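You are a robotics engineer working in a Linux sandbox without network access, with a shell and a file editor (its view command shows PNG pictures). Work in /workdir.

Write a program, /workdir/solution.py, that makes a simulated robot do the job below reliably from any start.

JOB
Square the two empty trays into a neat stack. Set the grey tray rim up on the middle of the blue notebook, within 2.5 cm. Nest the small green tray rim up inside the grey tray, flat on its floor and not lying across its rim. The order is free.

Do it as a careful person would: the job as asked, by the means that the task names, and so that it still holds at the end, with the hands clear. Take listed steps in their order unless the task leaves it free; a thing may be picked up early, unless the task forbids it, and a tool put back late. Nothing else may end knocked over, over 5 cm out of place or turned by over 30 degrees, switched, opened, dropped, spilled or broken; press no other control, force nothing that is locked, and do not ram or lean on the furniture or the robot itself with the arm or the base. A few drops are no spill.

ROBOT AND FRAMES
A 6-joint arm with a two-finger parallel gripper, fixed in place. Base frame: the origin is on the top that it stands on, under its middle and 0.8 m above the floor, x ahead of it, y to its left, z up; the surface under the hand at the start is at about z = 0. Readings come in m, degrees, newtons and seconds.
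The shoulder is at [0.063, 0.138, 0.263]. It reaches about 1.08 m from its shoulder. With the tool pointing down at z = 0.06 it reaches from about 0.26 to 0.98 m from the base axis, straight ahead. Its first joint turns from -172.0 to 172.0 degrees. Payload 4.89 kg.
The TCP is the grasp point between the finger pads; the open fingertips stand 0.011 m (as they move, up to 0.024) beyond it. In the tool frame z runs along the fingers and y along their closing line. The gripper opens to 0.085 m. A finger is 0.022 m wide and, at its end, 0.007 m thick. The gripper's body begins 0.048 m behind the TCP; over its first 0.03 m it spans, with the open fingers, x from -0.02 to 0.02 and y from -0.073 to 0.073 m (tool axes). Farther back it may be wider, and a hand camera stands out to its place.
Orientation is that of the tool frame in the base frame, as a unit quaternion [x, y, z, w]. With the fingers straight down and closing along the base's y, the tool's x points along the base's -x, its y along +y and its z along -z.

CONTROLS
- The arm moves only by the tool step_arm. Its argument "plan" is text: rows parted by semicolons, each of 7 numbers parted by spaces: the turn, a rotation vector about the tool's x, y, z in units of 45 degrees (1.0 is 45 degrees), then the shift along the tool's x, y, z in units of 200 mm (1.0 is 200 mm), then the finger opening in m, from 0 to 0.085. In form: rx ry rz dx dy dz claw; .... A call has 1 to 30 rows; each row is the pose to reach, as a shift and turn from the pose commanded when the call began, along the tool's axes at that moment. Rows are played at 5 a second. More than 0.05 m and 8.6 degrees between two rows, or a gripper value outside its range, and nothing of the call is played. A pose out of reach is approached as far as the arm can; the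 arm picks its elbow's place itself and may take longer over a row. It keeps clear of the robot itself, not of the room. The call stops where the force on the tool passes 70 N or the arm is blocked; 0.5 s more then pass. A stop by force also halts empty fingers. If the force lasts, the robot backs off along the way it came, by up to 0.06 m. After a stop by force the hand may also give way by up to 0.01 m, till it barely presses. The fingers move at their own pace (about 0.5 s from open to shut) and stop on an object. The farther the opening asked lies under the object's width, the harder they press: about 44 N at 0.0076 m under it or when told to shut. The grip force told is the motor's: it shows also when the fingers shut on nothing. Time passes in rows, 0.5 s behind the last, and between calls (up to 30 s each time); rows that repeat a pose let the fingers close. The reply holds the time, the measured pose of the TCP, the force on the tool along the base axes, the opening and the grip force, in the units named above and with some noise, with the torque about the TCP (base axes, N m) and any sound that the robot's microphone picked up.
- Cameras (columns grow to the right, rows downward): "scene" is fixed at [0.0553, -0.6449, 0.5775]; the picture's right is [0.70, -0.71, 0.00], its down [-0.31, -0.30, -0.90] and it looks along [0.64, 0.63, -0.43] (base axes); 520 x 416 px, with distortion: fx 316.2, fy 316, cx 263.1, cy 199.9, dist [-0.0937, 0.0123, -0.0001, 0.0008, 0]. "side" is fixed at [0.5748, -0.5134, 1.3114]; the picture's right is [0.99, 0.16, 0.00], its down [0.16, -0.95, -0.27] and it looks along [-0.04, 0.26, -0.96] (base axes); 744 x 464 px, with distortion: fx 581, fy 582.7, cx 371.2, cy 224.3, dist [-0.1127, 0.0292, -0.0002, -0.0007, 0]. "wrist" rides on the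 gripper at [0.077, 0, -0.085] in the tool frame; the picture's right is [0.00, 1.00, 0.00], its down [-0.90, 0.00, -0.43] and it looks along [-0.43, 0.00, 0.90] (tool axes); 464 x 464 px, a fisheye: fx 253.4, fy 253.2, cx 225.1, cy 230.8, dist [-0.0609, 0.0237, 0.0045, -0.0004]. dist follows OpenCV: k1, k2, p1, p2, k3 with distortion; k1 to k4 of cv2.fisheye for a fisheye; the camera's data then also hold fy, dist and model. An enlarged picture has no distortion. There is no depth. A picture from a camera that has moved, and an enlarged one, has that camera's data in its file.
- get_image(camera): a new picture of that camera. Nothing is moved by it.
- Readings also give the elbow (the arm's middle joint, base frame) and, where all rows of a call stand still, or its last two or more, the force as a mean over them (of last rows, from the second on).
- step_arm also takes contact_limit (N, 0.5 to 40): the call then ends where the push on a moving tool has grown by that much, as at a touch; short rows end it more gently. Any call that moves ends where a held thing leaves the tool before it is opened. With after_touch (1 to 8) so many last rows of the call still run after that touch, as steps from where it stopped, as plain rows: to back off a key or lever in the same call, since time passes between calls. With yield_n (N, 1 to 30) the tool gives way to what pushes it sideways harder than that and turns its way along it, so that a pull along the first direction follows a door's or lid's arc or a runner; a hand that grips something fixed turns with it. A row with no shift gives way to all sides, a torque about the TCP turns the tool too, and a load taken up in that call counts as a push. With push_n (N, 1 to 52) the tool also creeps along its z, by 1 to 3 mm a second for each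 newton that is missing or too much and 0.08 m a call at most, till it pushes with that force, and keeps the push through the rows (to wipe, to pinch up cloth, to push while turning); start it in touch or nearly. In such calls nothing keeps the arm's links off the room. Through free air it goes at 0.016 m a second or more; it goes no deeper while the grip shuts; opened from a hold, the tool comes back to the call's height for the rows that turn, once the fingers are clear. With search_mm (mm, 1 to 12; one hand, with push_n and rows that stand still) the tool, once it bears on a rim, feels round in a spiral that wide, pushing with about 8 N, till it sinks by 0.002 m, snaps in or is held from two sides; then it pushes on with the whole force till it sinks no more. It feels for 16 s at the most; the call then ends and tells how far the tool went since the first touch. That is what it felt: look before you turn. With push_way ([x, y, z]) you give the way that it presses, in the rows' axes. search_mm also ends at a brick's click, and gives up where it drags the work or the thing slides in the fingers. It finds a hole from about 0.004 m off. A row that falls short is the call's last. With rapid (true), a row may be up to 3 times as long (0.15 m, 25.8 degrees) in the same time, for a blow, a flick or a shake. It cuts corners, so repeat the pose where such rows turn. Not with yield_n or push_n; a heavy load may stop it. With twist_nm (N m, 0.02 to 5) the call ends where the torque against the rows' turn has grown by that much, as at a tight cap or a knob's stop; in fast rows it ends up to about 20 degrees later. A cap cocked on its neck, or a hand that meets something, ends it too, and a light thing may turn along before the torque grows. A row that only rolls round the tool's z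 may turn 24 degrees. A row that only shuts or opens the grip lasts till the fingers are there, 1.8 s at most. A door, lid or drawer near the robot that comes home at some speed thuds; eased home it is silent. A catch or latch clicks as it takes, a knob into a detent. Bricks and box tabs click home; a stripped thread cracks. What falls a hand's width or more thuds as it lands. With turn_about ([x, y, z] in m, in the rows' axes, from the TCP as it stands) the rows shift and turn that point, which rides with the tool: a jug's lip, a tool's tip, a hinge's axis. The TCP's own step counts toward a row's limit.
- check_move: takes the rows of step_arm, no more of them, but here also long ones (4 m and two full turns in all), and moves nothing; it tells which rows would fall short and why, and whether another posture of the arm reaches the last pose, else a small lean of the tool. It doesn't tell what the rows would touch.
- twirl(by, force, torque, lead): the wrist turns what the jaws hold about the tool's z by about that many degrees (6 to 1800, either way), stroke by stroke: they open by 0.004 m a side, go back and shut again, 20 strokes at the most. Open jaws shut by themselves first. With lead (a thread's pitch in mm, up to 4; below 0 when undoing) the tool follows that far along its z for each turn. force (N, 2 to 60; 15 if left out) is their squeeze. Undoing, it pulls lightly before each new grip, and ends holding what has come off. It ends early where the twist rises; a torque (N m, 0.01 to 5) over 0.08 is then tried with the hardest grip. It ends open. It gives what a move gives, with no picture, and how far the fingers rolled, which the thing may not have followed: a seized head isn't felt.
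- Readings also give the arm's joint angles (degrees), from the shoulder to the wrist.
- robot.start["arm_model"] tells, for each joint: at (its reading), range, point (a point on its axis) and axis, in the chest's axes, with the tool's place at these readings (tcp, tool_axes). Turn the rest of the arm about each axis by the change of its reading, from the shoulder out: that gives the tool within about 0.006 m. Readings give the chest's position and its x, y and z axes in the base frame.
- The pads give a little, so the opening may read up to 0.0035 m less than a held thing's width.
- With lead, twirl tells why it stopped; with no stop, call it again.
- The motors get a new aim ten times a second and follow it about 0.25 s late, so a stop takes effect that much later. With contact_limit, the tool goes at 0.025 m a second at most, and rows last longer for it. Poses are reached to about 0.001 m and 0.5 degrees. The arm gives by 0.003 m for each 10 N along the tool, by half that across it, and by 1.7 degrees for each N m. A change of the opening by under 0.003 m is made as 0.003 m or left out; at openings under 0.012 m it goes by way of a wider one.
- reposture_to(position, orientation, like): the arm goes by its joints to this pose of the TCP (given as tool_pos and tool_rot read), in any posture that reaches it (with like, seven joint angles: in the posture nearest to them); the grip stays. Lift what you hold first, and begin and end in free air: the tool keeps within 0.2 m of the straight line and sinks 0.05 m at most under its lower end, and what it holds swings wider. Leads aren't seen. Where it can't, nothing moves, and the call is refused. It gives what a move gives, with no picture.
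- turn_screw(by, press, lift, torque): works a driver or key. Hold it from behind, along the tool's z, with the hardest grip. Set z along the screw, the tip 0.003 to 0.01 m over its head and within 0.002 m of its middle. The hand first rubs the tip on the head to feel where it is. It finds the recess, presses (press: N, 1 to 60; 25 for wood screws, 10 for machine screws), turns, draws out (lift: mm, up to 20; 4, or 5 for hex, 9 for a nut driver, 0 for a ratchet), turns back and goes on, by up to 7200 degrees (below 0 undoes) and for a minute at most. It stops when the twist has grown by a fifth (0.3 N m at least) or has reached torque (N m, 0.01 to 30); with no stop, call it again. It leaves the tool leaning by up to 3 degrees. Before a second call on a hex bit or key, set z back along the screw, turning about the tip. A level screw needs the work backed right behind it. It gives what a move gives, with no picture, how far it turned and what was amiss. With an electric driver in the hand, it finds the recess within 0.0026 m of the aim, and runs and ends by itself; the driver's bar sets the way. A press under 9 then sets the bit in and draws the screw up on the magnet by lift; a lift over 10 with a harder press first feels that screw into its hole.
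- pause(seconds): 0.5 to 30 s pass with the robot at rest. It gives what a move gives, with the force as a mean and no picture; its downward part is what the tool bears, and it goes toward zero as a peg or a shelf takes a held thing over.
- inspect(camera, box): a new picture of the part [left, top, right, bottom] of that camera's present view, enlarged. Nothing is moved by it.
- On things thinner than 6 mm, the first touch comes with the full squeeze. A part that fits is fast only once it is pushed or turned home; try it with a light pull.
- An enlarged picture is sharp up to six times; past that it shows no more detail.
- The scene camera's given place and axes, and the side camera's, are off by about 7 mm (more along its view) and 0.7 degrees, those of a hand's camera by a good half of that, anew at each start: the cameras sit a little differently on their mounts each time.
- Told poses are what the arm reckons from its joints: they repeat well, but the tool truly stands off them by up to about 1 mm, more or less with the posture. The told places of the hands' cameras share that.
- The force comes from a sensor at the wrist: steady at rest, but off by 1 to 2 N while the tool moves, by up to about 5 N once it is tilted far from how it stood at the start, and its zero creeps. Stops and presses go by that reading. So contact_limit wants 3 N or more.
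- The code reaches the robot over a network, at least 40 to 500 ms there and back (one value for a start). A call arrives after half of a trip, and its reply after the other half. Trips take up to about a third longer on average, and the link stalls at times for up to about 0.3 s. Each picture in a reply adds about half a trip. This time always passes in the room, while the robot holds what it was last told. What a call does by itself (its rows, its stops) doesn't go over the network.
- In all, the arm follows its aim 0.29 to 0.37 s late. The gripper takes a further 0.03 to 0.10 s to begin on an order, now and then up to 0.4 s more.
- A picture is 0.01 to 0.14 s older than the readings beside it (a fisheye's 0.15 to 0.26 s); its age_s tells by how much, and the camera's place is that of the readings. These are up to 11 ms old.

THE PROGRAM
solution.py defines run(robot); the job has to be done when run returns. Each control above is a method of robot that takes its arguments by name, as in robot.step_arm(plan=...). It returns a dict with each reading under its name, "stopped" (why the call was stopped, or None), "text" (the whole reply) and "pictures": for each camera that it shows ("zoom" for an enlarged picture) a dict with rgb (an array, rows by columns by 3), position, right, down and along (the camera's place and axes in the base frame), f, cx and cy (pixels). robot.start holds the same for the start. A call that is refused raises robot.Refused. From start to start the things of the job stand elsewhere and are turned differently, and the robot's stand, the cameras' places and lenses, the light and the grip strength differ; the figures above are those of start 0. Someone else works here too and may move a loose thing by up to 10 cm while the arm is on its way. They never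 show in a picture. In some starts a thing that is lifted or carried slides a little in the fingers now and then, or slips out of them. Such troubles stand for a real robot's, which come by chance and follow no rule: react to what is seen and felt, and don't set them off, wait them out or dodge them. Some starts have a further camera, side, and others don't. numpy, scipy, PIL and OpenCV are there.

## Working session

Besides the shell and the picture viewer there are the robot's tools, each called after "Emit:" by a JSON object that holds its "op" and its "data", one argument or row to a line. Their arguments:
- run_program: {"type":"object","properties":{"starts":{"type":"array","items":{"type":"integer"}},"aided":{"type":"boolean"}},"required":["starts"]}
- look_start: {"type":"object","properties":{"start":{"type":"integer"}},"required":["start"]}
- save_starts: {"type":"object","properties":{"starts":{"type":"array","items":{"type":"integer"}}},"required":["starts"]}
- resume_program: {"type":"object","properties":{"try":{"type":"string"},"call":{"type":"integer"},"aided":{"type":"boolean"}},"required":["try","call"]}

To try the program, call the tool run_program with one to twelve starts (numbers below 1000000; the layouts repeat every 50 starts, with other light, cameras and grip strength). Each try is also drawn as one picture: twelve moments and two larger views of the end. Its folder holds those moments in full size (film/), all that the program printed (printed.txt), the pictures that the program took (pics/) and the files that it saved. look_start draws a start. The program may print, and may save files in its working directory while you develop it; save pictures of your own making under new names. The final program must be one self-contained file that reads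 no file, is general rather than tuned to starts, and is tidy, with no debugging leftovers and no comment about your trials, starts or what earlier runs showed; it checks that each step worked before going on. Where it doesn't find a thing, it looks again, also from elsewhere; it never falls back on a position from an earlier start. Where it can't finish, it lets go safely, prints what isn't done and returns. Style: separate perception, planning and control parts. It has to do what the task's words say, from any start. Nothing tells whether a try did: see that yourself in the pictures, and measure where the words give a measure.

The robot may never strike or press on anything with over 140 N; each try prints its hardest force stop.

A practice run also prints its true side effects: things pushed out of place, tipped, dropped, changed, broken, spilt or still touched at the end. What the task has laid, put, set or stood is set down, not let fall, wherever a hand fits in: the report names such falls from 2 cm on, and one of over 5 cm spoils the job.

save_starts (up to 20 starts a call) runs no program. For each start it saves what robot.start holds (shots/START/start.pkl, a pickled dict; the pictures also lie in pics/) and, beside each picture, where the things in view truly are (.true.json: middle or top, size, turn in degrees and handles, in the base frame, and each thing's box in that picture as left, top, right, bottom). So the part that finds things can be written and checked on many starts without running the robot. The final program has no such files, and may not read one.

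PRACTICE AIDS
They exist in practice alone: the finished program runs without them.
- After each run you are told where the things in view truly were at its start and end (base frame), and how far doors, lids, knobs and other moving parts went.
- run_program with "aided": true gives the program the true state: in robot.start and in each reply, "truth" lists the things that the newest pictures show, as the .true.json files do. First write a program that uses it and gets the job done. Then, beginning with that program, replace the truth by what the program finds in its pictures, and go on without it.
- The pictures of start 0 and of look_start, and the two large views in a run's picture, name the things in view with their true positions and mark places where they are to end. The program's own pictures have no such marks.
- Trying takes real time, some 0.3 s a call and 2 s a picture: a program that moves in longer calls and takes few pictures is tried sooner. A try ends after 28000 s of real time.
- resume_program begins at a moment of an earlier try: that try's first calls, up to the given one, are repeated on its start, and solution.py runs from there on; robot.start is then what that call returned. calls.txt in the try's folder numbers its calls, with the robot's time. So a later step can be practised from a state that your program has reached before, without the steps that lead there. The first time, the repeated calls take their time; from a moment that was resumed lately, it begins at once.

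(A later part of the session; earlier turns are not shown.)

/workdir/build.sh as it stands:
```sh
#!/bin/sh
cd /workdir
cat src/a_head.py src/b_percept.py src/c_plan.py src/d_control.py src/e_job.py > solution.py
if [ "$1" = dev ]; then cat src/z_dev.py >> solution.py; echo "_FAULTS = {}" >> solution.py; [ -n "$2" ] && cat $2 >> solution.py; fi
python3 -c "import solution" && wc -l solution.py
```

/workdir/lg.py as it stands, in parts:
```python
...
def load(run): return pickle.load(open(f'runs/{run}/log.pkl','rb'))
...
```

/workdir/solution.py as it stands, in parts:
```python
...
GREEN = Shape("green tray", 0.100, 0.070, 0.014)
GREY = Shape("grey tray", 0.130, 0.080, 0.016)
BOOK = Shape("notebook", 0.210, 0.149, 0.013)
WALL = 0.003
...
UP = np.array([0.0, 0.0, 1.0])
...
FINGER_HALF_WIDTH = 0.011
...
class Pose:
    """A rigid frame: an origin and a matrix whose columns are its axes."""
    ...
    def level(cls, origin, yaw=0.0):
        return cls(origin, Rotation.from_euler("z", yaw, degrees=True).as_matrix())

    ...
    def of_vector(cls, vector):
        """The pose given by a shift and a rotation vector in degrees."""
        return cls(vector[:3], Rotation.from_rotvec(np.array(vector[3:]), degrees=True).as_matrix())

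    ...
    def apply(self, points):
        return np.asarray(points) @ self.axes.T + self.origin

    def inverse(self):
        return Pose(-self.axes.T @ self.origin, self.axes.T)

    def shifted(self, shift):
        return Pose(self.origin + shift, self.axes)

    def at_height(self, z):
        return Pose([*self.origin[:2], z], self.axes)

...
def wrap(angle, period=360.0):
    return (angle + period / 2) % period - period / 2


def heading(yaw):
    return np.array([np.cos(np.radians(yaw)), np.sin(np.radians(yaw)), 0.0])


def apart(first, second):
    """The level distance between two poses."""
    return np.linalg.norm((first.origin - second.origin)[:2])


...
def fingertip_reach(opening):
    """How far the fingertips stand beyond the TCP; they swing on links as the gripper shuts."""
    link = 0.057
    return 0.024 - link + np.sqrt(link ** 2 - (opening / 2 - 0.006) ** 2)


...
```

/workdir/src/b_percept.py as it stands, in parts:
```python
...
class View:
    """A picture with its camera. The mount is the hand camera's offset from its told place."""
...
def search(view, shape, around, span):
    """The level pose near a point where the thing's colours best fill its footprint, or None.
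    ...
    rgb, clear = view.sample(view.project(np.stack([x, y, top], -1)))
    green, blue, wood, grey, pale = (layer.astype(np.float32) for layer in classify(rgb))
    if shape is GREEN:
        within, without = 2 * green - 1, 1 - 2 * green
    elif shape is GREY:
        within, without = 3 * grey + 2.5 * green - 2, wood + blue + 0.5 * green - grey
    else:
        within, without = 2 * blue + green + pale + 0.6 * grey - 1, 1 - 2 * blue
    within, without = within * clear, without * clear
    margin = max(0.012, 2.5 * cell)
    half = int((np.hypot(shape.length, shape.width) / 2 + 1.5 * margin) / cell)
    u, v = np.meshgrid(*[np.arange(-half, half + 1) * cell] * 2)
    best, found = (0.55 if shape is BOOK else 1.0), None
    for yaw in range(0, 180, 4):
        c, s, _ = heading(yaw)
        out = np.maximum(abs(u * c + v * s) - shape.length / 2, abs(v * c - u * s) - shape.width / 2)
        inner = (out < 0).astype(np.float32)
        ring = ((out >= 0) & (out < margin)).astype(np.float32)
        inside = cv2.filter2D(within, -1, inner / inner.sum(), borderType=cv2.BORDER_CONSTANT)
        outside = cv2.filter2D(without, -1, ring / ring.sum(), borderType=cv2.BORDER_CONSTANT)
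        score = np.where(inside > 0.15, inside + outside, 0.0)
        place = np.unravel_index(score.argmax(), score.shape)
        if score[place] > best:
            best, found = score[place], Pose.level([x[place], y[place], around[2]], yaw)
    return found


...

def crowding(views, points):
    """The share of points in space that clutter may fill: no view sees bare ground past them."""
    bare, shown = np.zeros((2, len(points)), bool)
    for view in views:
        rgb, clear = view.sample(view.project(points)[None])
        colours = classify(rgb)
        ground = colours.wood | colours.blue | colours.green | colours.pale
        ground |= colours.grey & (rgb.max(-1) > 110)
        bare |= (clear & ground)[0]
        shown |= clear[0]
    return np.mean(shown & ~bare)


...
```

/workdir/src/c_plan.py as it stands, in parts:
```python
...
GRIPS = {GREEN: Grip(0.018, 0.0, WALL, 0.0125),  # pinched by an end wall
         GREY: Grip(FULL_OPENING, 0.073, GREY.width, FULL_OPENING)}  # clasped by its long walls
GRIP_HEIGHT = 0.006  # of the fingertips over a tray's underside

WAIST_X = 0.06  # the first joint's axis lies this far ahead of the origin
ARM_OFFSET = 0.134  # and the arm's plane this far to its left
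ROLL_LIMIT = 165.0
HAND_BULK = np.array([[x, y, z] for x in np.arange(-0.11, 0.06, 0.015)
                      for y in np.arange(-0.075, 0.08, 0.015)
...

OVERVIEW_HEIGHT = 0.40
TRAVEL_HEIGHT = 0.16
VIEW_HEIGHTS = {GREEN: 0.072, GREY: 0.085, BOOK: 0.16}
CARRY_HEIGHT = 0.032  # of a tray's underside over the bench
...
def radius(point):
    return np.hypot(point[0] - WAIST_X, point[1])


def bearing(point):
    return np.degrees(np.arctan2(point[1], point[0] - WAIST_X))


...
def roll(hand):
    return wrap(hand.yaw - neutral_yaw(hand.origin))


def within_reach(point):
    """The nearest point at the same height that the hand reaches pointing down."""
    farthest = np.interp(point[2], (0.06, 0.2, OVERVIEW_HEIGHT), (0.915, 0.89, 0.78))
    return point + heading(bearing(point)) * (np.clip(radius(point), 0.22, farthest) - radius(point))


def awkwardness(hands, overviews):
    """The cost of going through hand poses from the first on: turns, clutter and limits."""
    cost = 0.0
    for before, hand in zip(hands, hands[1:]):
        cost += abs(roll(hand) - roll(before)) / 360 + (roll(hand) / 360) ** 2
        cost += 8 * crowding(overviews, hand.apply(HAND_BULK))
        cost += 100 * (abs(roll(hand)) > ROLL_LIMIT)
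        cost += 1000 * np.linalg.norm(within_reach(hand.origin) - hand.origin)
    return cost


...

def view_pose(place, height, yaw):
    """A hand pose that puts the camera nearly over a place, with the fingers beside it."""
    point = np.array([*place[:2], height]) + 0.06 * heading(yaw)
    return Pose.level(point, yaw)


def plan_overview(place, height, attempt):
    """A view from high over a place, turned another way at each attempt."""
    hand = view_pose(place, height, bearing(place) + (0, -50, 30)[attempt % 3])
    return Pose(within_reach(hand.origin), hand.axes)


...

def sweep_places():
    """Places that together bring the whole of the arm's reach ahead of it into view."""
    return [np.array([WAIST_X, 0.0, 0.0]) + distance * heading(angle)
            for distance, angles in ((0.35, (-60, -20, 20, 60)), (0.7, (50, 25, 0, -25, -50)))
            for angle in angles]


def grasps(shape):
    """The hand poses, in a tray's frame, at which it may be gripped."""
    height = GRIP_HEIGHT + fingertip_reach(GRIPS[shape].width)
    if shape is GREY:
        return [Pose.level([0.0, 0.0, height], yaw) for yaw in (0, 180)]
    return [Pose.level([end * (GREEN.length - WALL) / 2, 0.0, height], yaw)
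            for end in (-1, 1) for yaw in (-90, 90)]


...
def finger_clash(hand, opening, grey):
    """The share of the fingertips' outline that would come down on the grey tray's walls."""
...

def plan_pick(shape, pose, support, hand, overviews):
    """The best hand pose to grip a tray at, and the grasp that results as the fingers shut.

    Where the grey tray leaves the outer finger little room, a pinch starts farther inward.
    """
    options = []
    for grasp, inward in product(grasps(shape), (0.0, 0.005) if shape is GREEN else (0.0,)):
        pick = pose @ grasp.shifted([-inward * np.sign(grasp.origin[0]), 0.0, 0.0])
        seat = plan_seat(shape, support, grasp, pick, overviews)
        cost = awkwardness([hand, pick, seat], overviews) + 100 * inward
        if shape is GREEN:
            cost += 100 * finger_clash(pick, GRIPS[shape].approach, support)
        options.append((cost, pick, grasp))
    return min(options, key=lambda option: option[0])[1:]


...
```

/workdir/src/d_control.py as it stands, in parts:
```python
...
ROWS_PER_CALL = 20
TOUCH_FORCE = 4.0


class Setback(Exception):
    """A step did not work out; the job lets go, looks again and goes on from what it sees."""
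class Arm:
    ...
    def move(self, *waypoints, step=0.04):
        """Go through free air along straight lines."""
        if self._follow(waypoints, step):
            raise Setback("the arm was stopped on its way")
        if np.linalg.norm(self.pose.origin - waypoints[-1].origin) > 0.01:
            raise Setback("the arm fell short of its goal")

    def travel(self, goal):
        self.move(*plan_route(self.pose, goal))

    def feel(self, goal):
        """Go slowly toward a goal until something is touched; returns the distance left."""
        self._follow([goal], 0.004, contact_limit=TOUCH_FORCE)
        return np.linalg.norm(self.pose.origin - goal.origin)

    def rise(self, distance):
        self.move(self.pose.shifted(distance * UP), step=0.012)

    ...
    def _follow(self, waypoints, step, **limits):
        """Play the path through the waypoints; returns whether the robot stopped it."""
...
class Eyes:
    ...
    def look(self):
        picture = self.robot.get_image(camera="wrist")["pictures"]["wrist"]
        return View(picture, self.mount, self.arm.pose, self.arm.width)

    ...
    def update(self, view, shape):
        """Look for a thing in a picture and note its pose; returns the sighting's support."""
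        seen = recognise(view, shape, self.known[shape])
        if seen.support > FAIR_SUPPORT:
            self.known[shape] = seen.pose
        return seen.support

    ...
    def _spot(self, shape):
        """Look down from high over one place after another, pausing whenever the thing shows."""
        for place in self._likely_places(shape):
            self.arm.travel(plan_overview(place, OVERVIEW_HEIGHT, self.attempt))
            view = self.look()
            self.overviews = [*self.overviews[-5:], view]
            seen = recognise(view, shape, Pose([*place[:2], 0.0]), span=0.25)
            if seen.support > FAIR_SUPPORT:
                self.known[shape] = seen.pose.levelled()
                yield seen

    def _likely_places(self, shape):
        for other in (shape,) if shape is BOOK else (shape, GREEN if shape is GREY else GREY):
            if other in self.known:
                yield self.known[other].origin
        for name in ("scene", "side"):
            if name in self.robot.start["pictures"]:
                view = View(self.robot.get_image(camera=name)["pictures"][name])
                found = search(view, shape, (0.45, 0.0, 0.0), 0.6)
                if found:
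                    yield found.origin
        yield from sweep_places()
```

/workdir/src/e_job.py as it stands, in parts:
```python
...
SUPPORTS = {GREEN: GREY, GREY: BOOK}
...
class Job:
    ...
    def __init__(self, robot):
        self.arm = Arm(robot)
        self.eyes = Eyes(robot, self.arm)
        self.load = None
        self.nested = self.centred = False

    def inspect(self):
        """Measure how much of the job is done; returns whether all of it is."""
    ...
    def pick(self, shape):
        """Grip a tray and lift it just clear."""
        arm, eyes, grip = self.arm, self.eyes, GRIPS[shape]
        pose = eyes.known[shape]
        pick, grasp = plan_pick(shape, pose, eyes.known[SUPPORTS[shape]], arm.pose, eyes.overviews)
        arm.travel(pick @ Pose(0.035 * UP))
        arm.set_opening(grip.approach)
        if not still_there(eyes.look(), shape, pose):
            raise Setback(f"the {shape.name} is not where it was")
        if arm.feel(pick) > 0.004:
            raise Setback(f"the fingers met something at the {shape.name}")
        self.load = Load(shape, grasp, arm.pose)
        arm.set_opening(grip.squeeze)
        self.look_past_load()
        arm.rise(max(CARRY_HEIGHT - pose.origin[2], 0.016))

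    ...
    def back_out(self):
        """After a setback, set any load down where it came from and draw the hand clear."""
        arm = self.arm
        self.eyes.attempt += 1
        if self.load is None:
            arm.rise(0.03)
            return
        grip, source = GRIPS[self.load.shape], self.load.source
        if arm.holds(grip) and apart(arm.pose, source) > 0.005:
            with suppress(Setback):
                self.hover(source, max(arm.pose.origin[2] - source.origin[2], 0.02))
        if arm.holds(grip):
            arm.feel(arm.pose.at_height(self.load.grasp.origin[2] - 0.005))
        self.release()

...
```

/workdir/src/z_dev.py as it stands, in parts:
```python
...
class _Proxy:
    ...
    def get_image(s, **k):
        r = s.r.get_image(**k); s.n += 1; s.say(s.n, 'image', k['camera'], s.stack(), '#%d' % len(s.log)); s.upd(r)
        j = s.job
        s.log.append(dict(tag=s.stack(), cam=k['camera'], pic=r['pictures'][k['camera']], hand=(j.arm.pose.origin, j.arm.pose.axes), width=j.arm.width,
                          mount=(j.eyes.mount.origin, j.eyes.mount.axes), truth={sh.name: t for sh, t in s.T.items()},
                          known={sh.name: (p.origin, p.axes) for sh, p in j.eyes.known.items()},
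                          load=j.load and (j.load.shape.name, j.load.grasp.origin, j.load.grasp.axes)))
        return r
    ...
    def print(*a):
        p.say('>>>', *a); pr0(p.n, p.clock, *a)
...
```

```bash
cd /workdir && cat runs/013_start22/out.txt
```

```text
0.03 -0.12 -150 0.319 the arm would meet the robot's 
0.03 -0.12 -60 0.319 the arm would meet the robot's 
0.03 -0.12 20 0.319 the arm would meet the robot's 
0.03 -0.17 -150 0.288 the arm would meet the robot's 
0.03 -0.17 -60 0.288 the arm would meet the robot's 
0.03 -0.17 20 0.288 the arm would meet the robot's 
0.03 -0.22 -150 0.237 the arm would meet the robot's 
0.03 -0.22 -60 0.237 the arm would meet the robot's 
0.03 -0.22 20 0.237 the arm would meet the robot's 
0.03 -0.27 -150 0.200 the arm would meet the robot's 
0.03 -0.27 -60 0.144 the arm would meet the robot's 
0.03 -0.27 20 0.188 the arm would meet the robot's 
0.03 -0.32 -150 0.106 the arm would meet the robot's 
0.03 -0.32 -60 0.106 the arm would meet the robot's 
0.03 -0.32 20 0.106 the arm would meet the robot's 
0.1 -0.12 -150 0.294 the arm would meet the robot's 
0.1 -0.12 -60 0.294 the arm would meet the robot's 
0.1 -0.12 20 0.294 the arm would meet the robot's 
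0.1 -0.17 -150 0.263 the arm would meet the robot's 
0.1 -0.17 -60 0.263 the arm would meet the robot's 
0.1 -0.17 20 0.263 the arm would meet the robot's 
0.1 -0.22 -150 0.206 the arm would meet the robot's 
0.1 -0.22 -60 0.206 the arm would meet the robot's 
0.1 -0.22 20 0.206 the arm would meet the robot's 
0.1 -0.27 -150 0.038 the arm would meet the robot's 
0.1 -0.27 -60 0.038 the arm would meet the robot's 
0.1 -0.27 20 0.169 the arm would meet the robot's 
0.1 -0.32 -150 0.094 the arm would meet the robot's 
0.1 -0.32 -60 0.094 the arm would meet the robot's 
0.1 -0.32 20 0.094 the arm would meet the robot's 
0.2 -0.12 -150 0.231 the arm would meet the robot's 
0.2 -0.12 -60 0.244 the arm would meet the robot's 
0.2 -0.12 20 0.231 the arm would meet the robot's 
0.2 -0.17 -150 0.156 the arm would meet the robot's 
0.2 -0.17 -60 0.156 the arm would meet the robot's 
0.2 -0.17 20 0.175 the arm would meet the robot's 
0.2 -0.22 -150 0.031 the arm would meet the robot's 
0.2 -0.22 -60 0.006 
0.2 -0.22 20 0.006 
0.2 -0.27 -150 0.050 the arm would meet the robot's 
0.2 -0.27 -60 0.044 the arm would meet the robot's 
0.2 -0.27 20 0.044 the arm would meet the robot's 
0.2 -0.32 -150 0.088 the arm would meet the robot's 
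0.2 -0.32 -60 0.088 the arm would meet the robot's 
0.2 -0.32 20 0.088 the arm would meet the robot's 
[0, -12, 0] -170 0.288 the arm would meet the robot's 
[0, -12, 0] -90 0.288 the arm would meet the robot's 
[0, -12, 0] 5 0.288 the arm would meet the robot's 
[0, 12, 0] -170 0.188 the arm would meet the robot's 
[0, 12, 0] -90 0.219 the arm would meet the robot's 
[0, 12, 0] 5 0.188 the arm would meet the robot's 
[12, 0, 0] -170 0.181 the arm would meet the robot's 
[12, 0, 0] -90 0.225 the arm would meet the robot's 
[12, 0, 0] 5 0.175 the arm would meet the robot's 
[-12, 0, 0] -170 0.288 the arm would meet the robot's 
[-12, 0, 0] -90 0.288 the arm would meet the robot's 
[-12, 0, 0] 5 0.288 the arm would meet the robot's 
```

```bash
cd /workdir && grep -h "feel" runs/009_start14/trace.txt | cut -c1-330 | head -3 && cp -r src src_v1 && python3 - <<'E'
import re
def sub(f,a,b):
    s=open(f).read(); assert s.count(a)==1,(f,a,s.count(a)); open(f,'w').write(s.replace(a,b))
B,C,D,J='src/b_percept.py','src/c_plan.py','src/d_control.py','src/e_job.py'
sub(B,'''    within, without = within * clear, without * clear
''','''    within, without = within * clear, without * clear
    near = np.hypot(x - around[0], y - around[1]) < span + shape.length / 2
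''')
sub(B,'score = np.where(inside > 0.15, inside + outside, 0.0)','score = np.where(near & (inside > 0.15), inside + outside, 0.0)')
sub(B,'''def crowding(views, points):
    """The share of points in space that clutter may fill: no view sees bare ground past them."""
''','''def crowding(views, points, unseen=False):
    """The share of points in space that clutter may fill: no view sees bare ground past them.

    unseen tells whether points that no view shows are counted among them.
    """
''')
sub(B,'return np.mean(shown & ~bare)','return np.mean((shown | unseen) & ~bare)')

sub(C,'''GRIP_HEIGHT = 0.006  # of the fingertips over a tray's underside
''','''GRIP_HEIGHT = 0.006  # of the fingertips over a tray's underside
GRIP_LEAN = 12.0  # about the closing line, where an upright hand does not reach
''')
sub(C,'''ROLL_LIMIT = 165.0
''','''WRIST_HEIGHT = 0.24  # over the TCP
ROLL_LIMIT = 165.0
WORKSPACE_MIDDLE, WORKSPACE_SPAN = (0.5, 0.0, 0.0), 0.4
''')
sub(C,'''OVERVIEW_HEIGHT = 0.40
''','''OVERVIEW_HEIGHT = 0.40
SWING_HEIGHT = 0.30
''')
sub(C,'''    farthest = np.interp(point[2], (0.06, 0.2, OVERVIEW_HEIGHT), (0.915, 0.89, 0.78))
    return point + heading(bearing(point)) * (np.clip(radius(point), 0.22, farthest) - radius(point))
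''','''    nearest = np.interp(point[2], (0.03, 0.1, 0.2), (0.29, 0.267, 0.22))
    farthest = np.interp(point[2], (0.06, 0.2, OVERVIEW_HEIGHT), (0.915, 0.89, 0.78))
    lack = np.clip(radius(point), nearest, farthest) - radius(point)
    return point + lack * heading(bearing(point))


def shortfall(hand):
    """How far a hand pose lies out of reach, judged by where it puts the wrist."""
    upright = hand.apply(WRIST_HEIGHT * UP) - WRIST_HEIGHT * UP
    return np.linalg.norm(within_reach(upright) - upright)
''')
sub(C,'''        cost += 100 * (abs(roll(hand)) > ROLL_LIMIT)
        cost += 1000 * np.linalg.norm(within_reach(hand.origin) - hand.origin)
''','''        cost += 100 * (abs(roll(hand)) > ROLL_LIMIT) + 1000 * shortfall(hand)
''')
sub(C,'''def view_pose(place, height, yaw):''','''def plan_swing(start, goal, attempt):
    """Waypoints that turn the arm about its first joint until it faces a goal.

    The arm keeps its shape, and so the room that it has over and under it. Later attempts go wider.
    """
    wider = 0.05 * (attempt % 3 > 0) * heading(bearing(start.origin))
    first = start.at_height(max(start.origin[2], SWING_HEIGHT)).shifted(wider)
    turn = bearing(goal.origin) - bearing(start.origin)
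    waist = Pose([WAIST_X, 0.0, 0.0])
    return [Pose.level(waist.origin, angle) @ waist.inverse() @ first
            for angle in np.linspace(0.0, turn, int(abs(turn) / 10) + 1)]


def view_pose(place, height, yaw):''')
sub(C,'''def sweep_places():
    """Places that together bring the whole of the arm's reach ahead of it into view."""
    return [np.array([WAIST_X, 0.0, 0.0]) + distance * heading(angle)
            for distance, angles in ((0.35, (-60, -20, 20, 60)), (0.7, (50, 25, 0, -25, -50)))
            for angle in angles]
''','''def clutter(views, place):
    """The share of the ground around a place that is not seen to be bare."""
    patch = np.array(list(product(*[np.linspace(-0.1, 0.1, 11)] * 2, [0.0])))
    return crowding(views, patch + [*place[:2], 0.0], unseen=True)


def plan_sweep(views):
    """Places all over the arm's reach ahead of it, the barest first."""
    places = [np.array([WAIST_X, 0.0, 0.0]) + distance * heading(angle)
              for distance, angles in ((0.4, (-60, -35, 0, 35, 60)), (0.7, (-40, -20, 0, 20, 40)))
              for angle in angles]
    return sorted(places, key=lambda place: clutter(views, place))


def is_open(views, start, place):
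    """Whether the ground is bare all along a way, so that nothing tall stands by it."""
    return all(clutter(views, point) < 0.3 for point in np.linspace(start, place, 7)[1:])
''')
sub(C,'''    height = GRIP_HEIGHT + fingertip_reach(GRIPS[shape].width)
    if shape is GREY:
        return [Pose.level([0.0, 0.0, height], yaw) for yaw in (0, 180)]
    return [Pose.level([end * (GREEN.length - WALL) / 2, 0.0, height], yaw)
            for end in (-1, 1) for yaw in (-90, 90)]
''','''    end = (GREEN.length - WALL) / 2
    places, yaws = ((-end, end), (-90, 90)) if shape is GREEN else ((0.0, -0.03, 0.03), (0, 180))
    for x, yaw, lean in product(places, yaws, (0.0, -GRIP_LEAN, GRIP_LEAN)):
        height = GRIP_HEIGHT + FINGER_HALF_WIDTH * abs(np.sin(np.radians(lean)))
        tips = Pose.level([x, 0.0, height], yaw) @ Pose.of_vector([0.0, 0.0, 0.0, 0.0, lean, 0.0])
        yield tips @ Pose(fingertip_reach(GRIPS[shape].width) * UP)
''')
sub(C,'''def plan_pick(shape, pose, support, hand, overviews):
    """The best hand pose to grip a tray at, and the grasp that results as the fingers shut.

    Where the grey tray leaves the outer finger little room, a pinch starts farther inward.
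    """''','''def plan_pick(shape, pose, support, hand, overviews, tried):
    """The best hand pose to grip a tray at, and the grasp that results as the fingers shut.

    Upright and balanced grasps are preferred, and poses that were tried before lose favour.
    Where the grey tray leaves the outer finger little room, a pinch starts farther inward.
    """''')
sub(C,'''        cost = awkwardness([hand, pick, seat], overviews) + 100 * inward
        if shape is GREEN:
            cost += 100 * finger_clash(pick, GRIPS[shape].approach, support)
''','''        cost = awkwardness([hand, pick, seat], overviews) + 1.5 * grasp.tilt / GRIP_LEAN
        cost += 0.4 * sum(apart(pick, old) < 0.01 and abs(wrap(pick.yaw - old.yaw)) < 20
                          for old in tried)
        if shape is GREEN:
            cost += 100 * inward + 100 * finger_clash(pick, GRIPS[shape].approach, support)
        else:
            cost += 40 * abs(grasp.origin[0])
''')

sub(D,'''TOUCH_FORCE = 4.0
''','''TOUCH_FORCE = 4.0
GUARD_FORCE = 6.0
''')
sub(D,'''    def feel(self, goal):''','''    def creep(self, waypoints):
        """Go slowly through air that may not be free, and a step back if anything is touched."""
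        for waypoint in waypoints:
            before = self.pose
            if self._follow([waypoint], 0.005, contact_limit=GUARD_FORCE):
                self.move(before, step=0.01)
                raise Setback("the hand touched something on its way")

    def feel(self, goal):''')
sub(D,'''            self.arm.travel(plan_overview(place, OVERVIEW_HEIGHT, self.attempt))
            view = self.look()
''','''            goal = plan_overview(place, OVERVIEW_HEIGHT, self.attempt)
            if not self.overviews:
                self.arm.creep(plan_swing(self.arm.pose, goal, self.attempt))
            self.arm.travel(goal)
            view = self.look()
''')
s=open(D).read(); i=s.index('    def _likely_places')
open(D,'w').write(s[:i]+'''    def _likely_places(self, shape):
        """Where a thing or its fellow was, where the fixed cameras show it, then all open ground.

        From afar the grey tray is too like other things, so there only the colours are trusted.
        """
        for other in (shape,) if shape is BOOK else (shape, GREEN if shape is GREY else GREY):
            if other in self.known:
                yield self.known[other].origin
        views = []
        for name in ("scene", "side"):
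            if name in self.robot.start["pictures"]:
                views.append(View(self.robot.get_image(camera=name)["pictures"][name]))
                if shape is not GREY:
                    found = search(views[-1], shape, WORKSPACE_MIDDLE, WORKSPACE_SPAN)
                    if found:
                        yield found.origin
        for place in plan_sweep(views):
            start = self.arm.pose.origin if self.overviews else place
            if is_open(views + self.overviews, start, place):
                yield place
''')
sub(J,'''        self.load = None
        self.nested = self.centred = False
''','''        self.load = None
        self.tried = []
        self.nested = self.centred = False
''')
sub(J,'''        pose = eyes.known[shape]
        pick, grasp = plan_pick(shape, pose, eyes.known[SUPPORTS[shape]], arm.pose, eyes.overviews)
''','''        pose, support = eyes.known[shape], eyes.known[SUPPORTS[shape]]
        pick, grasp = plan_pick(shape, pose, support, arm.pose, eyes.overviews, self.tried)
        self.tried.append(pick)
''')
sub(J,'''        if self.load is None:
            arm.rise(0.03)
            return
''','''        if self.load is None:
            if arm.pose.origin[2] < TRAVEL_HEIGHT:
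                arm.rise(0.03)
            return
''')
E
./build.sh
cat > t14.py <<'E'
import os,json,pickle
from solution import *
from multiprocessing import Pool
def one(i):
    cv2.setNumThreads(1)
    s=pickle.load(open(f'shots/{i}/start.pkl','rb')); T={}
    for c in s['pictures']: T.update({t['name']:t for t in json.load(open(f'shots/{i}/pics/000_{c}.true.json'))['things']})
    o=''; V=[View(s['pictures'][c]) for c in ('scene','side')]
    for c,v in zip(('scene','side'),V):
        for sh,t in ((GREEN,T['green pass tray']),(BOOK,T['notebook'])):
            r=search(v,sh,WORKSPACE_MIDDLE,WORKSPACE_SPAN); d=r and np.linalg.norm(r.origin[:2]-t['centre'][:2])
            if not r or d>0.04: o+=f' !!{c} {sh.name} {d}'
    for vs in (V[:1],V):
        o+=' | '+' '.join('%d/%.0f:%.0f'%(round(radius(p)*10),bearing(p),100*clutter(vs,p)) for p in plan_sweep(vs) if clutter(vs,p)<0.4)
    return f'{i}'+o
with Pool(2) as p:
    for l in p.map(one,sorted(int(d) for d in os.listdir('shots'))): print(l)
E
python3 t14.py
```

```text
21 40.7 advance/pick/feel rows 10 [0.3065, -0.2195, 0.0447] yaw -80.1 tilt 0.2 j6 14.3 F [0.1, -0.1, 0.8] w 0.0184 0.1  
30 56.1 advance/nest/lower/feel rows 8 [0.3331, -0.2622, 0.033] yaw -20.1 tilt 0.7 j6 -44.2 F [0.0, 0.0, 0.7] w 0.0028 26.0 stopped in row 8: the force on the tool changed by as much as was asked; the commanded pose now lies on the row's line, as far along as the tool got 
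46 87.0 advance/pick/feel rows 10 [0.3484, -0.2231, 0.0183] yaw -110.4 tilt 0.2 j6 51.2 F [0.3, 0.2, 0.2] w 0.0851 0.0  
1025 solution.py
0 | 7/-20:2 7/40:8 4/-35:9 4/35:29 4/-60:30 4/60:31 | 4/-60:0 7/-40:0 7/-20:0 4/-35:2 7/40:3 4/60:11 4/35:19 7/20:28 4/0:34
1 | 7/-20:2 4/-60:5 4/-35:8 4/60:18 7/-40:29 7/20:30 7/40:34 4/35:35 | 7/-40:0 7/-20:0 4/-35:2 4/-60:2 4/60:9 7/20:17 4/35:17 7/40:20
2 | 7/-20:1 4/-35:6 7/-40:12 4/-60:16 4/60:19 7/20:31 7/40:33 7/0:37 | 7/-40:0 7/-20:0 4/-60:2 4/-35:2 4/60:16 7/20:19 7/40:21 7/0:30
3 | 7/-20:2 4/-35:4 4/-60:5 7/-40:8 4/60:10 7/40:28 7/0:30 7/20:34 | 7/-40:0 7/-20:0 4/-35:2 4/-60:4 4/60:8 7/20:12 7/40:26 7/0:26
4 | 7/-20:2 4/-60:4 4/-35:8 7/-40:15 7/40:25 4/60:26 4/35:40 | 7/-40:0 7/-20:0 4/-60:2 4/-35:4 7/40:20 4/60:26 7/20:28 4/35:37
5 | 7/-20:4 4/-35:7 7/40:8 4/60:20 7/-40:20 4/-60:21 7/20:23 | 7/-40:0 7/-20:0 4/-60:4 4/-35:5 7/40:6 4/60:17 7/20:23 4/35:37
6 | 7/-20:4 4/-35:6 4/-60:8 7/-40:17 7/20:26 7/40:29 7/0:33 | 7/-20:0 7/-40:2 4/-60:5 4/-35:6 7/40:19 7/20:21 4/60:27 7/0:33
7 | 7/-20:0 4/-35:7 7/-40:10 7/40:12 4/60:15 4/-60:18 7/20:36 | 7/-40:0 7/-20:0 4/-60:2 4/-35:2 7/40:12 4/60:15 7/20:24 4/35:32
8 | 4/-60:1 7/-20:4 4/-35:7 7/-40:20 | 7/-40:0 7/-20:0 4/-60:1 4/-35:5 7/20:39
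9 | 7/-20:0 4/-35:7 7/20:13 4/-60:16 7/-40:16 4/60:20 7/40:26 7/0:30 | 7/-40:0 7/-20:0 4/-60:4 4/-35:4 7/20:12 4/60:14 7/0:24 7/40:26
10 | 7/-20:1 4/-35:7 7/40:13 4/-60:21 4/60:21 7/20:25 7/-40:26 7/0:40 | 7/-40:0 7/-20:0 4/-60:2 4/-35:2 7/40:3 4/60:15 4/35:23 7/20:23 7/0:35
11 | 7/-20:2 4/-60:2 4/-35:7 7/40:21 7/-40:34 | 4/-60:0 4/-35:0 7/-20:0 7/40:21 7/20:22 7/-40:29 4/35:36
12 | 7/-20:2 4/-60:5 4/-35:6 4/60:21 7/-40:29 4/35:32 | 7/-40:0 7/-20:0 4/-35:3 4/-60:5 4/60:5 4/35:25
13 | 4/-60:6 4/-35:8 7/-20:8 4/60:17 7/-40:18 | 7/-40:0 4/-35:2 4/-60:3 7/-20:4 4/60:17 4/35:39
14 | 7/-20:0 4/-60:6 4/-35:14 7/-40:16 | 7/-40:0 7/-20:0 4/-60:3 4/-35:8
15 | 7/-20:0 4/-35:7 4/-60:10 7/-40:15 7/40:25 | 7/-40:0 7/-20:0 4/-60:4 4/-35:4 7/40:25 4/35:33
16 | 7/-20:0 4/-35:7 4/-60:19 4/60:25 7/20:25 4/35:28 7/40:32 7/-40:36 | 7/-40:0 7/-20:0 4/-35:3 4/-60:5 4/60:16 7/20:20 4/35:26 7/40:30
17 | 7/-20:3 4/-35:8 7/40:10 7/-40:13 4/-60:14 7/20:25 4/60:27 4/35:37 | 7/-40:0 7/-20:0 4/-60:5 4/-35:6 7/40:7 4/60:19 7/20:25 4/35:27
18 | 7/-20:1 4/-60:4 4/-35:7 7/40:23 7/20:32 4/35:33 4/60:33 7/-40:36 | 7/-40:0 7/-20:0 4/-60:2 4/-35:3 7/40:19 4/35:26 7/20:28 4/60:30
19 | 7/-20:2 7/-40:3 4/-35:6 4/-60:31 7/20:32 7/40:33 | 7/-40:0 7/-20:0 4/-60:2 4/-35:2 4/35:28 7/20:32 7/40:33 4/60:38
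20 | 7/-20:0 7/-40:1 4/-35:7 4/60:7 7/40:8 4/-60:13 7/20:22 4/35:31 | 4/60:0 7/-40:0 7/-20:0 4/-60:4 4/-35:5 7/40:8 4/35:20 7/20:22
21 | 7/-20:4 4/-35:7 7/-40:16 4/-60:22 4/60:31 4/35:32 7/40:32 7/20:36 | 7/-40:0 7/-20:2 4/-60:5 4/-35:6 7/20:23 4/60:31 4/35:32 7/40:32
22 | 7/-20:2 4/-60:5 4/-35:5 4/60:12 7/-40:25 7/0:25 7/20:27 7/40:31 | 7/-40:0 7/-20:0 4/-60:2 4/-35:4 4/60:7 7/0:24 7/20:26 7/40:31 4/35:34
23 | 7/-20:1 4/-35:10 7/-40:18 4/35:25 4/-60:28 7/40:32 | 4/-60:0 7/-40:0 7/-20:0 4/-35:2 4/35:25 7/40:32 7/20:33
24 | 7/-20:1 4/-35:4 4/-60:7 7/-40:12 4/60:20 7/20:21 7/0:26 7/40:28 | 7/-40:0 7/-20:0 4/-60:2 4/-35:2 7/40:6 7/20:17 4/60:18 7/0:24 4/35:36
25 | 7/-20:2 4/-60:3 4/-35:7 4/60:22 7/40:23 4/35:26 | 7/-40:0 7/-20:0 4/-60:1 4/-35:2 7/40:7 4/60:12 4/35:20 7/20:22
26 | 7/-20:3 4/-35:8 7/40:25 4/35:28 4/-60:31 | 7/-40:0 7/-20:0 4/-60:2 4/-35:5 4/35:22 7/40:25 4/60:40
27 | 7/-20:2 4/-35:7 4/60:9 7/40:17 4/-60:26 7/-40:30 7/20:37 4/35:40 | 4/-60:0 4/-35:0 7/-40:0 7/-20:0 7/40:1 4/60:3 7/20:24 4/35:27
28 | 4/-35:10 4/60:10 7/-40:12 7/-20:13 4/-60:21 7/40:31 | 7/-40:0 7/-20:0 4/-35:2 4/-60:3 4/60:9 7/20:23 7/40:29 4/35:31
29 | 7/-20:2 7/-40:7 4/-35:7 4/-60:12 4/60:29 7/40:37 | 7/-40:0 7/-20:0 4/-35:3 4/60:5 4/-60:9 7/40:32 4/35:36
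50 | 4/-60:0 7/-20:3 4/-35:7 7/40:12 7/-40:19 4/35:26 4/60:35 | 4/-60:0 7/-40:0 7/-20:0 4/-35:2 4/60:4 7/40:12 4/35:21 7/20:40
52 | 7/-20:4 4/-35:6 4/-60:7 7/-40:8 4/60:17 7/0:36 | 7/-40:0 7/-20:0 4/-35:2 4/-60:3 7/40:4 4/60:5 7/20:27 7/0:33 4/35:36
54 | 4/-35:6 4/-60:10 7/-20:18 7/40:31 7/-40:36 | 7/-40:0 4/-35:1 4/-60:2 7/-20:2 7/40:4 7/20:21 4/60:22 4/35:24
56 | 7/-20:1 4/-60:5 4/-35:6 4/60:7 7/40:17 7/0:30 7/20:31 | 7/-20:0 4/-60:2 4/-35:2 7/40:6 7/-40:7 4/60:7 7/20:18 7/0:22 4/35:39
57 | 7/-20:1 4/-60:7 4/-35:9 4/60:33 4/35:37 7/40:37 | 7/-20:0 4/-35:3 4/-60:4 7/-40:29 4/60:33 4/35:36 7/40:37
73 | 4/-60:2 7/-20:2 7/-40:6 4/-35:7 7/40:15 4/35:25 | 7/-40:0 7/-20:0 4/-60:1 4/-35:4 7/40:4 4/35:20 7/20:27
74 | 7/-20:5 4/-60:6 4/-35:6 7/40:7 7/-40:20 7/20:20 7/0:33 | 7/-40:0 7/-20:0 4/60:2 4/-60:3 4/-35:3 7/40:3 7/20:17 4/35:33 7/0:33
77 | 7/-20:2 4/-35:7 7/-40:12 7/20:25 7/40:26 | 7/-40:0 7/-20:0 4/-60:2 4/-35:2 7/40:16 7/20:25 4/35:33
100 | 7/-20:1 4/-60:2 4/-35:8 7/40:20 4/60:21 4/35:30 7/20:40 | 7/-40:0 7/-20:0 4/-60:1 4/-35:2 4/35:18 7/40:20 4/60:21 7/20:31 4/0:35
104 | 7/-20:2 4/-60:7 4/-35:7 7/-40:16 7/40:17 4/35:33 | 7/-40:0 7/-20:0 7/40:0 4/-35:1 4/-60:2 7/20:24 4/35:28 4/60:33
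106 | 7/-20:0 4/-35:5 7/-40:11 4/-60:12 7/40:15 4/60:17 7/20:20 7/0:36 | 7/-40:0 7/-20:0 4/60:2 4/-35:4 4/-60:5 7/40:15 7/20:18 7/0:36
123 | 7/-20:1 4/-35:7 7/-40:7 4/-60:17 4/35:27 4/60:28 7/40:39 | 4/-60:0 7/-40:0 7/-20:0 4/-35:2 7/40:5 4/60:17 4/35:20 7/20:23
124 | 4/-35:4 7/-20:5 4/60:9 4/-60:14 7/20:24 7/0:30 | 7/-40:0 7/-20:0 4/60:1 4/-60:2 4/-35:2 7/40:7 7/20:19 7/0:30 4/35:34
127 | 7/-20:4 4/-60:6 4/-35:7 4/60:9 7/-40:13 7/40:25 7/20:40 | 7/-40:0 7/-20:1 7/40:2 4/-60:5 4/-35:5 4/60:9 4/35:20 7/20:28
155 | 7/-20:4 4/-35:8 4/-60:29 4/60:29 4/35:40 7/40:40 | 7/-20:0 4/-60:3 4/-35:3 7/-40:8 7/40:23 7/20:26 4/60:29 4/35:34
160 | 7/-20:3 4/-60:6 4/-35:9 7/-40:40 | 4/-60:0 7/-40:0 7/-20:0 4/-35:1 4/60:21 4/35:32
163 | 7/-20:0 4/-60:3 4/-35:7 7/40:10 4/60:21 7/20:28 | 7/-40:0 7/-20:0 4/-60:2 4/-35:2 4/60:6 7/40:10 7/20:28
167 | 4/-60:5 7/-20:5 4/-35:7 7/-40:8 | 7/-40:0 7/-20:0 4/-60:2 4/-35:2 7/0:38
175 | 7/-40:1 7/-20:2 4/-35:6 4/-60:12 7/40:13 4/35:30 7/20:35 4/60:36 | 7/-40:0 7/-20:0 4/-60:2 7/40:2 4/-35:5 4/60:21 4/35:22 7/20:35
178 | 7/-20:0 4/-35:7 4/-60:12 7/20:22 7/-40:34 7/40:34 4/35:36 | 7/-40:0 7/-20:0 4/-60:3 4/-35:4 7/20:22 7/40:26 4/60:31 4/35:34
```

```bash
cd /workdir && python3 - <<'E'
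def sub(f,a,b):
    s=open(f).read(); assert s.count(a)==1,(f,a,s.count(a)); open(f,'w').write(s.replace(a,b))
B,C,D,J='src/b_percept.py','src/c_plan.py','src/d_control.py','src/e_job.py'
sub(B,'''def crowding(views, points, unseen=False):
    """The share of points in space that clutter may fill: no view sees bare ground past them.

    unseen tells whether points that no view shows are counted among them.
    """
''','''def crowding(views, points):
    """The share of points in space that clutter may fill: no view sees bare ground past them."""
''')
sub(B,'return np.mean((shown | unseen) & ~bare)','return np.mean(shown & ~bare)')
s=open(C).read(); i=s.index('def clutter('); j=s.index('def grasps(')
open(C,'w').write(s[:i]+'''def plan_lookouts(camera):
    """Places to look down on when nothing hints at a thing, on the open side where a camera is."""
    return [WAIST + distance * heading(bearing(camera) / 2) for distance in (0.4, 0.7)]


'''+s[j:])
sub(C,'''WAIST_X = 0.06  # the first joint's axis lies this far ahead of the origin
ARM_OFFSET = 0.134  # and the arm's plane this far to its left
''','''WAIST = np.array([0.06, 0.0, 0.0])  # the foot of the first joint's axis
ARM_OFFSET = 0.134  # the arm's plane lies this far to the left of that axis
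''')
sub(C,'''    return np.hypot(point[0] - WAIST_X, point[1])
''','''    return np.hypot(point[0] - WAIST[0], point[1])
''')
sub(C,'np.arctan2(point[1], point[0] - WAIST_X)','np.arctan2(point[1], point[0] - WAIST[0])')
sub(C,'''    waist = Pose([WAIST_X, 0.0, 0.0])
    return [Pose.level(waist.origin, angle) @ waist.inverse() @ first
''','''    return [Pose.level(WAIST, angle) @ first.shifted(-WAIST)
''')
s=open(D).read(); i=s.index('    def _likely_places')
open(D,'w').write(s[:i]+'''    def _likely_places(self, shape):
        """Where a thing or its fellow was, then what the cameras hint at as the arm moves about."""
        for other in (shape,) if shape is BOOK else (shape, GREEN if shape is GREY else GREY):
            if other in self.known:
                yield self.known[other].origin
        yield from self._hints(shape)
        for place in plan_lookouts(self.robot.start["pictures"]["scene"]["position"]):
            yield place
            yield from self._hints(shape)

    def _hints(self, shape):
        """Where the fixed cameras show a thing's colour; grey is too common to tell from afar."""
        for name in ("scene", "side"):
            if shape is not GREY and name in self.robot.start["pictures"]:
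                view = View(self.robot.get_image(camera=name)["pictures"][name])
                found = search(view, shape, WORKSPACE_MIDDLE, WORKSPACE_SPAN)
                if found:
                    yield found.origin
''')
E
cat > f1.py <<'E'
_FAULTS = {22: [('nest','drop',0,0,18,0.017), ('nest','drop',0.0,0.06,30,0.028), ('stand','fake',[BOOK],0.07,0.06)],
           23: [('pick gree','fake',[GREEN,GREY],-0.05,-0.08), ('nest','fake',[GREY],0.03,-0.08), ('nest','drop',-0.022,0.0,0,0.017), ('pick grey','fake',[GREEN,GREY],0.05,0.08)]}
E
./build.sh dev f1.py; grep -n WAIST_X solution.py
```

```text
1094 solution.py
```

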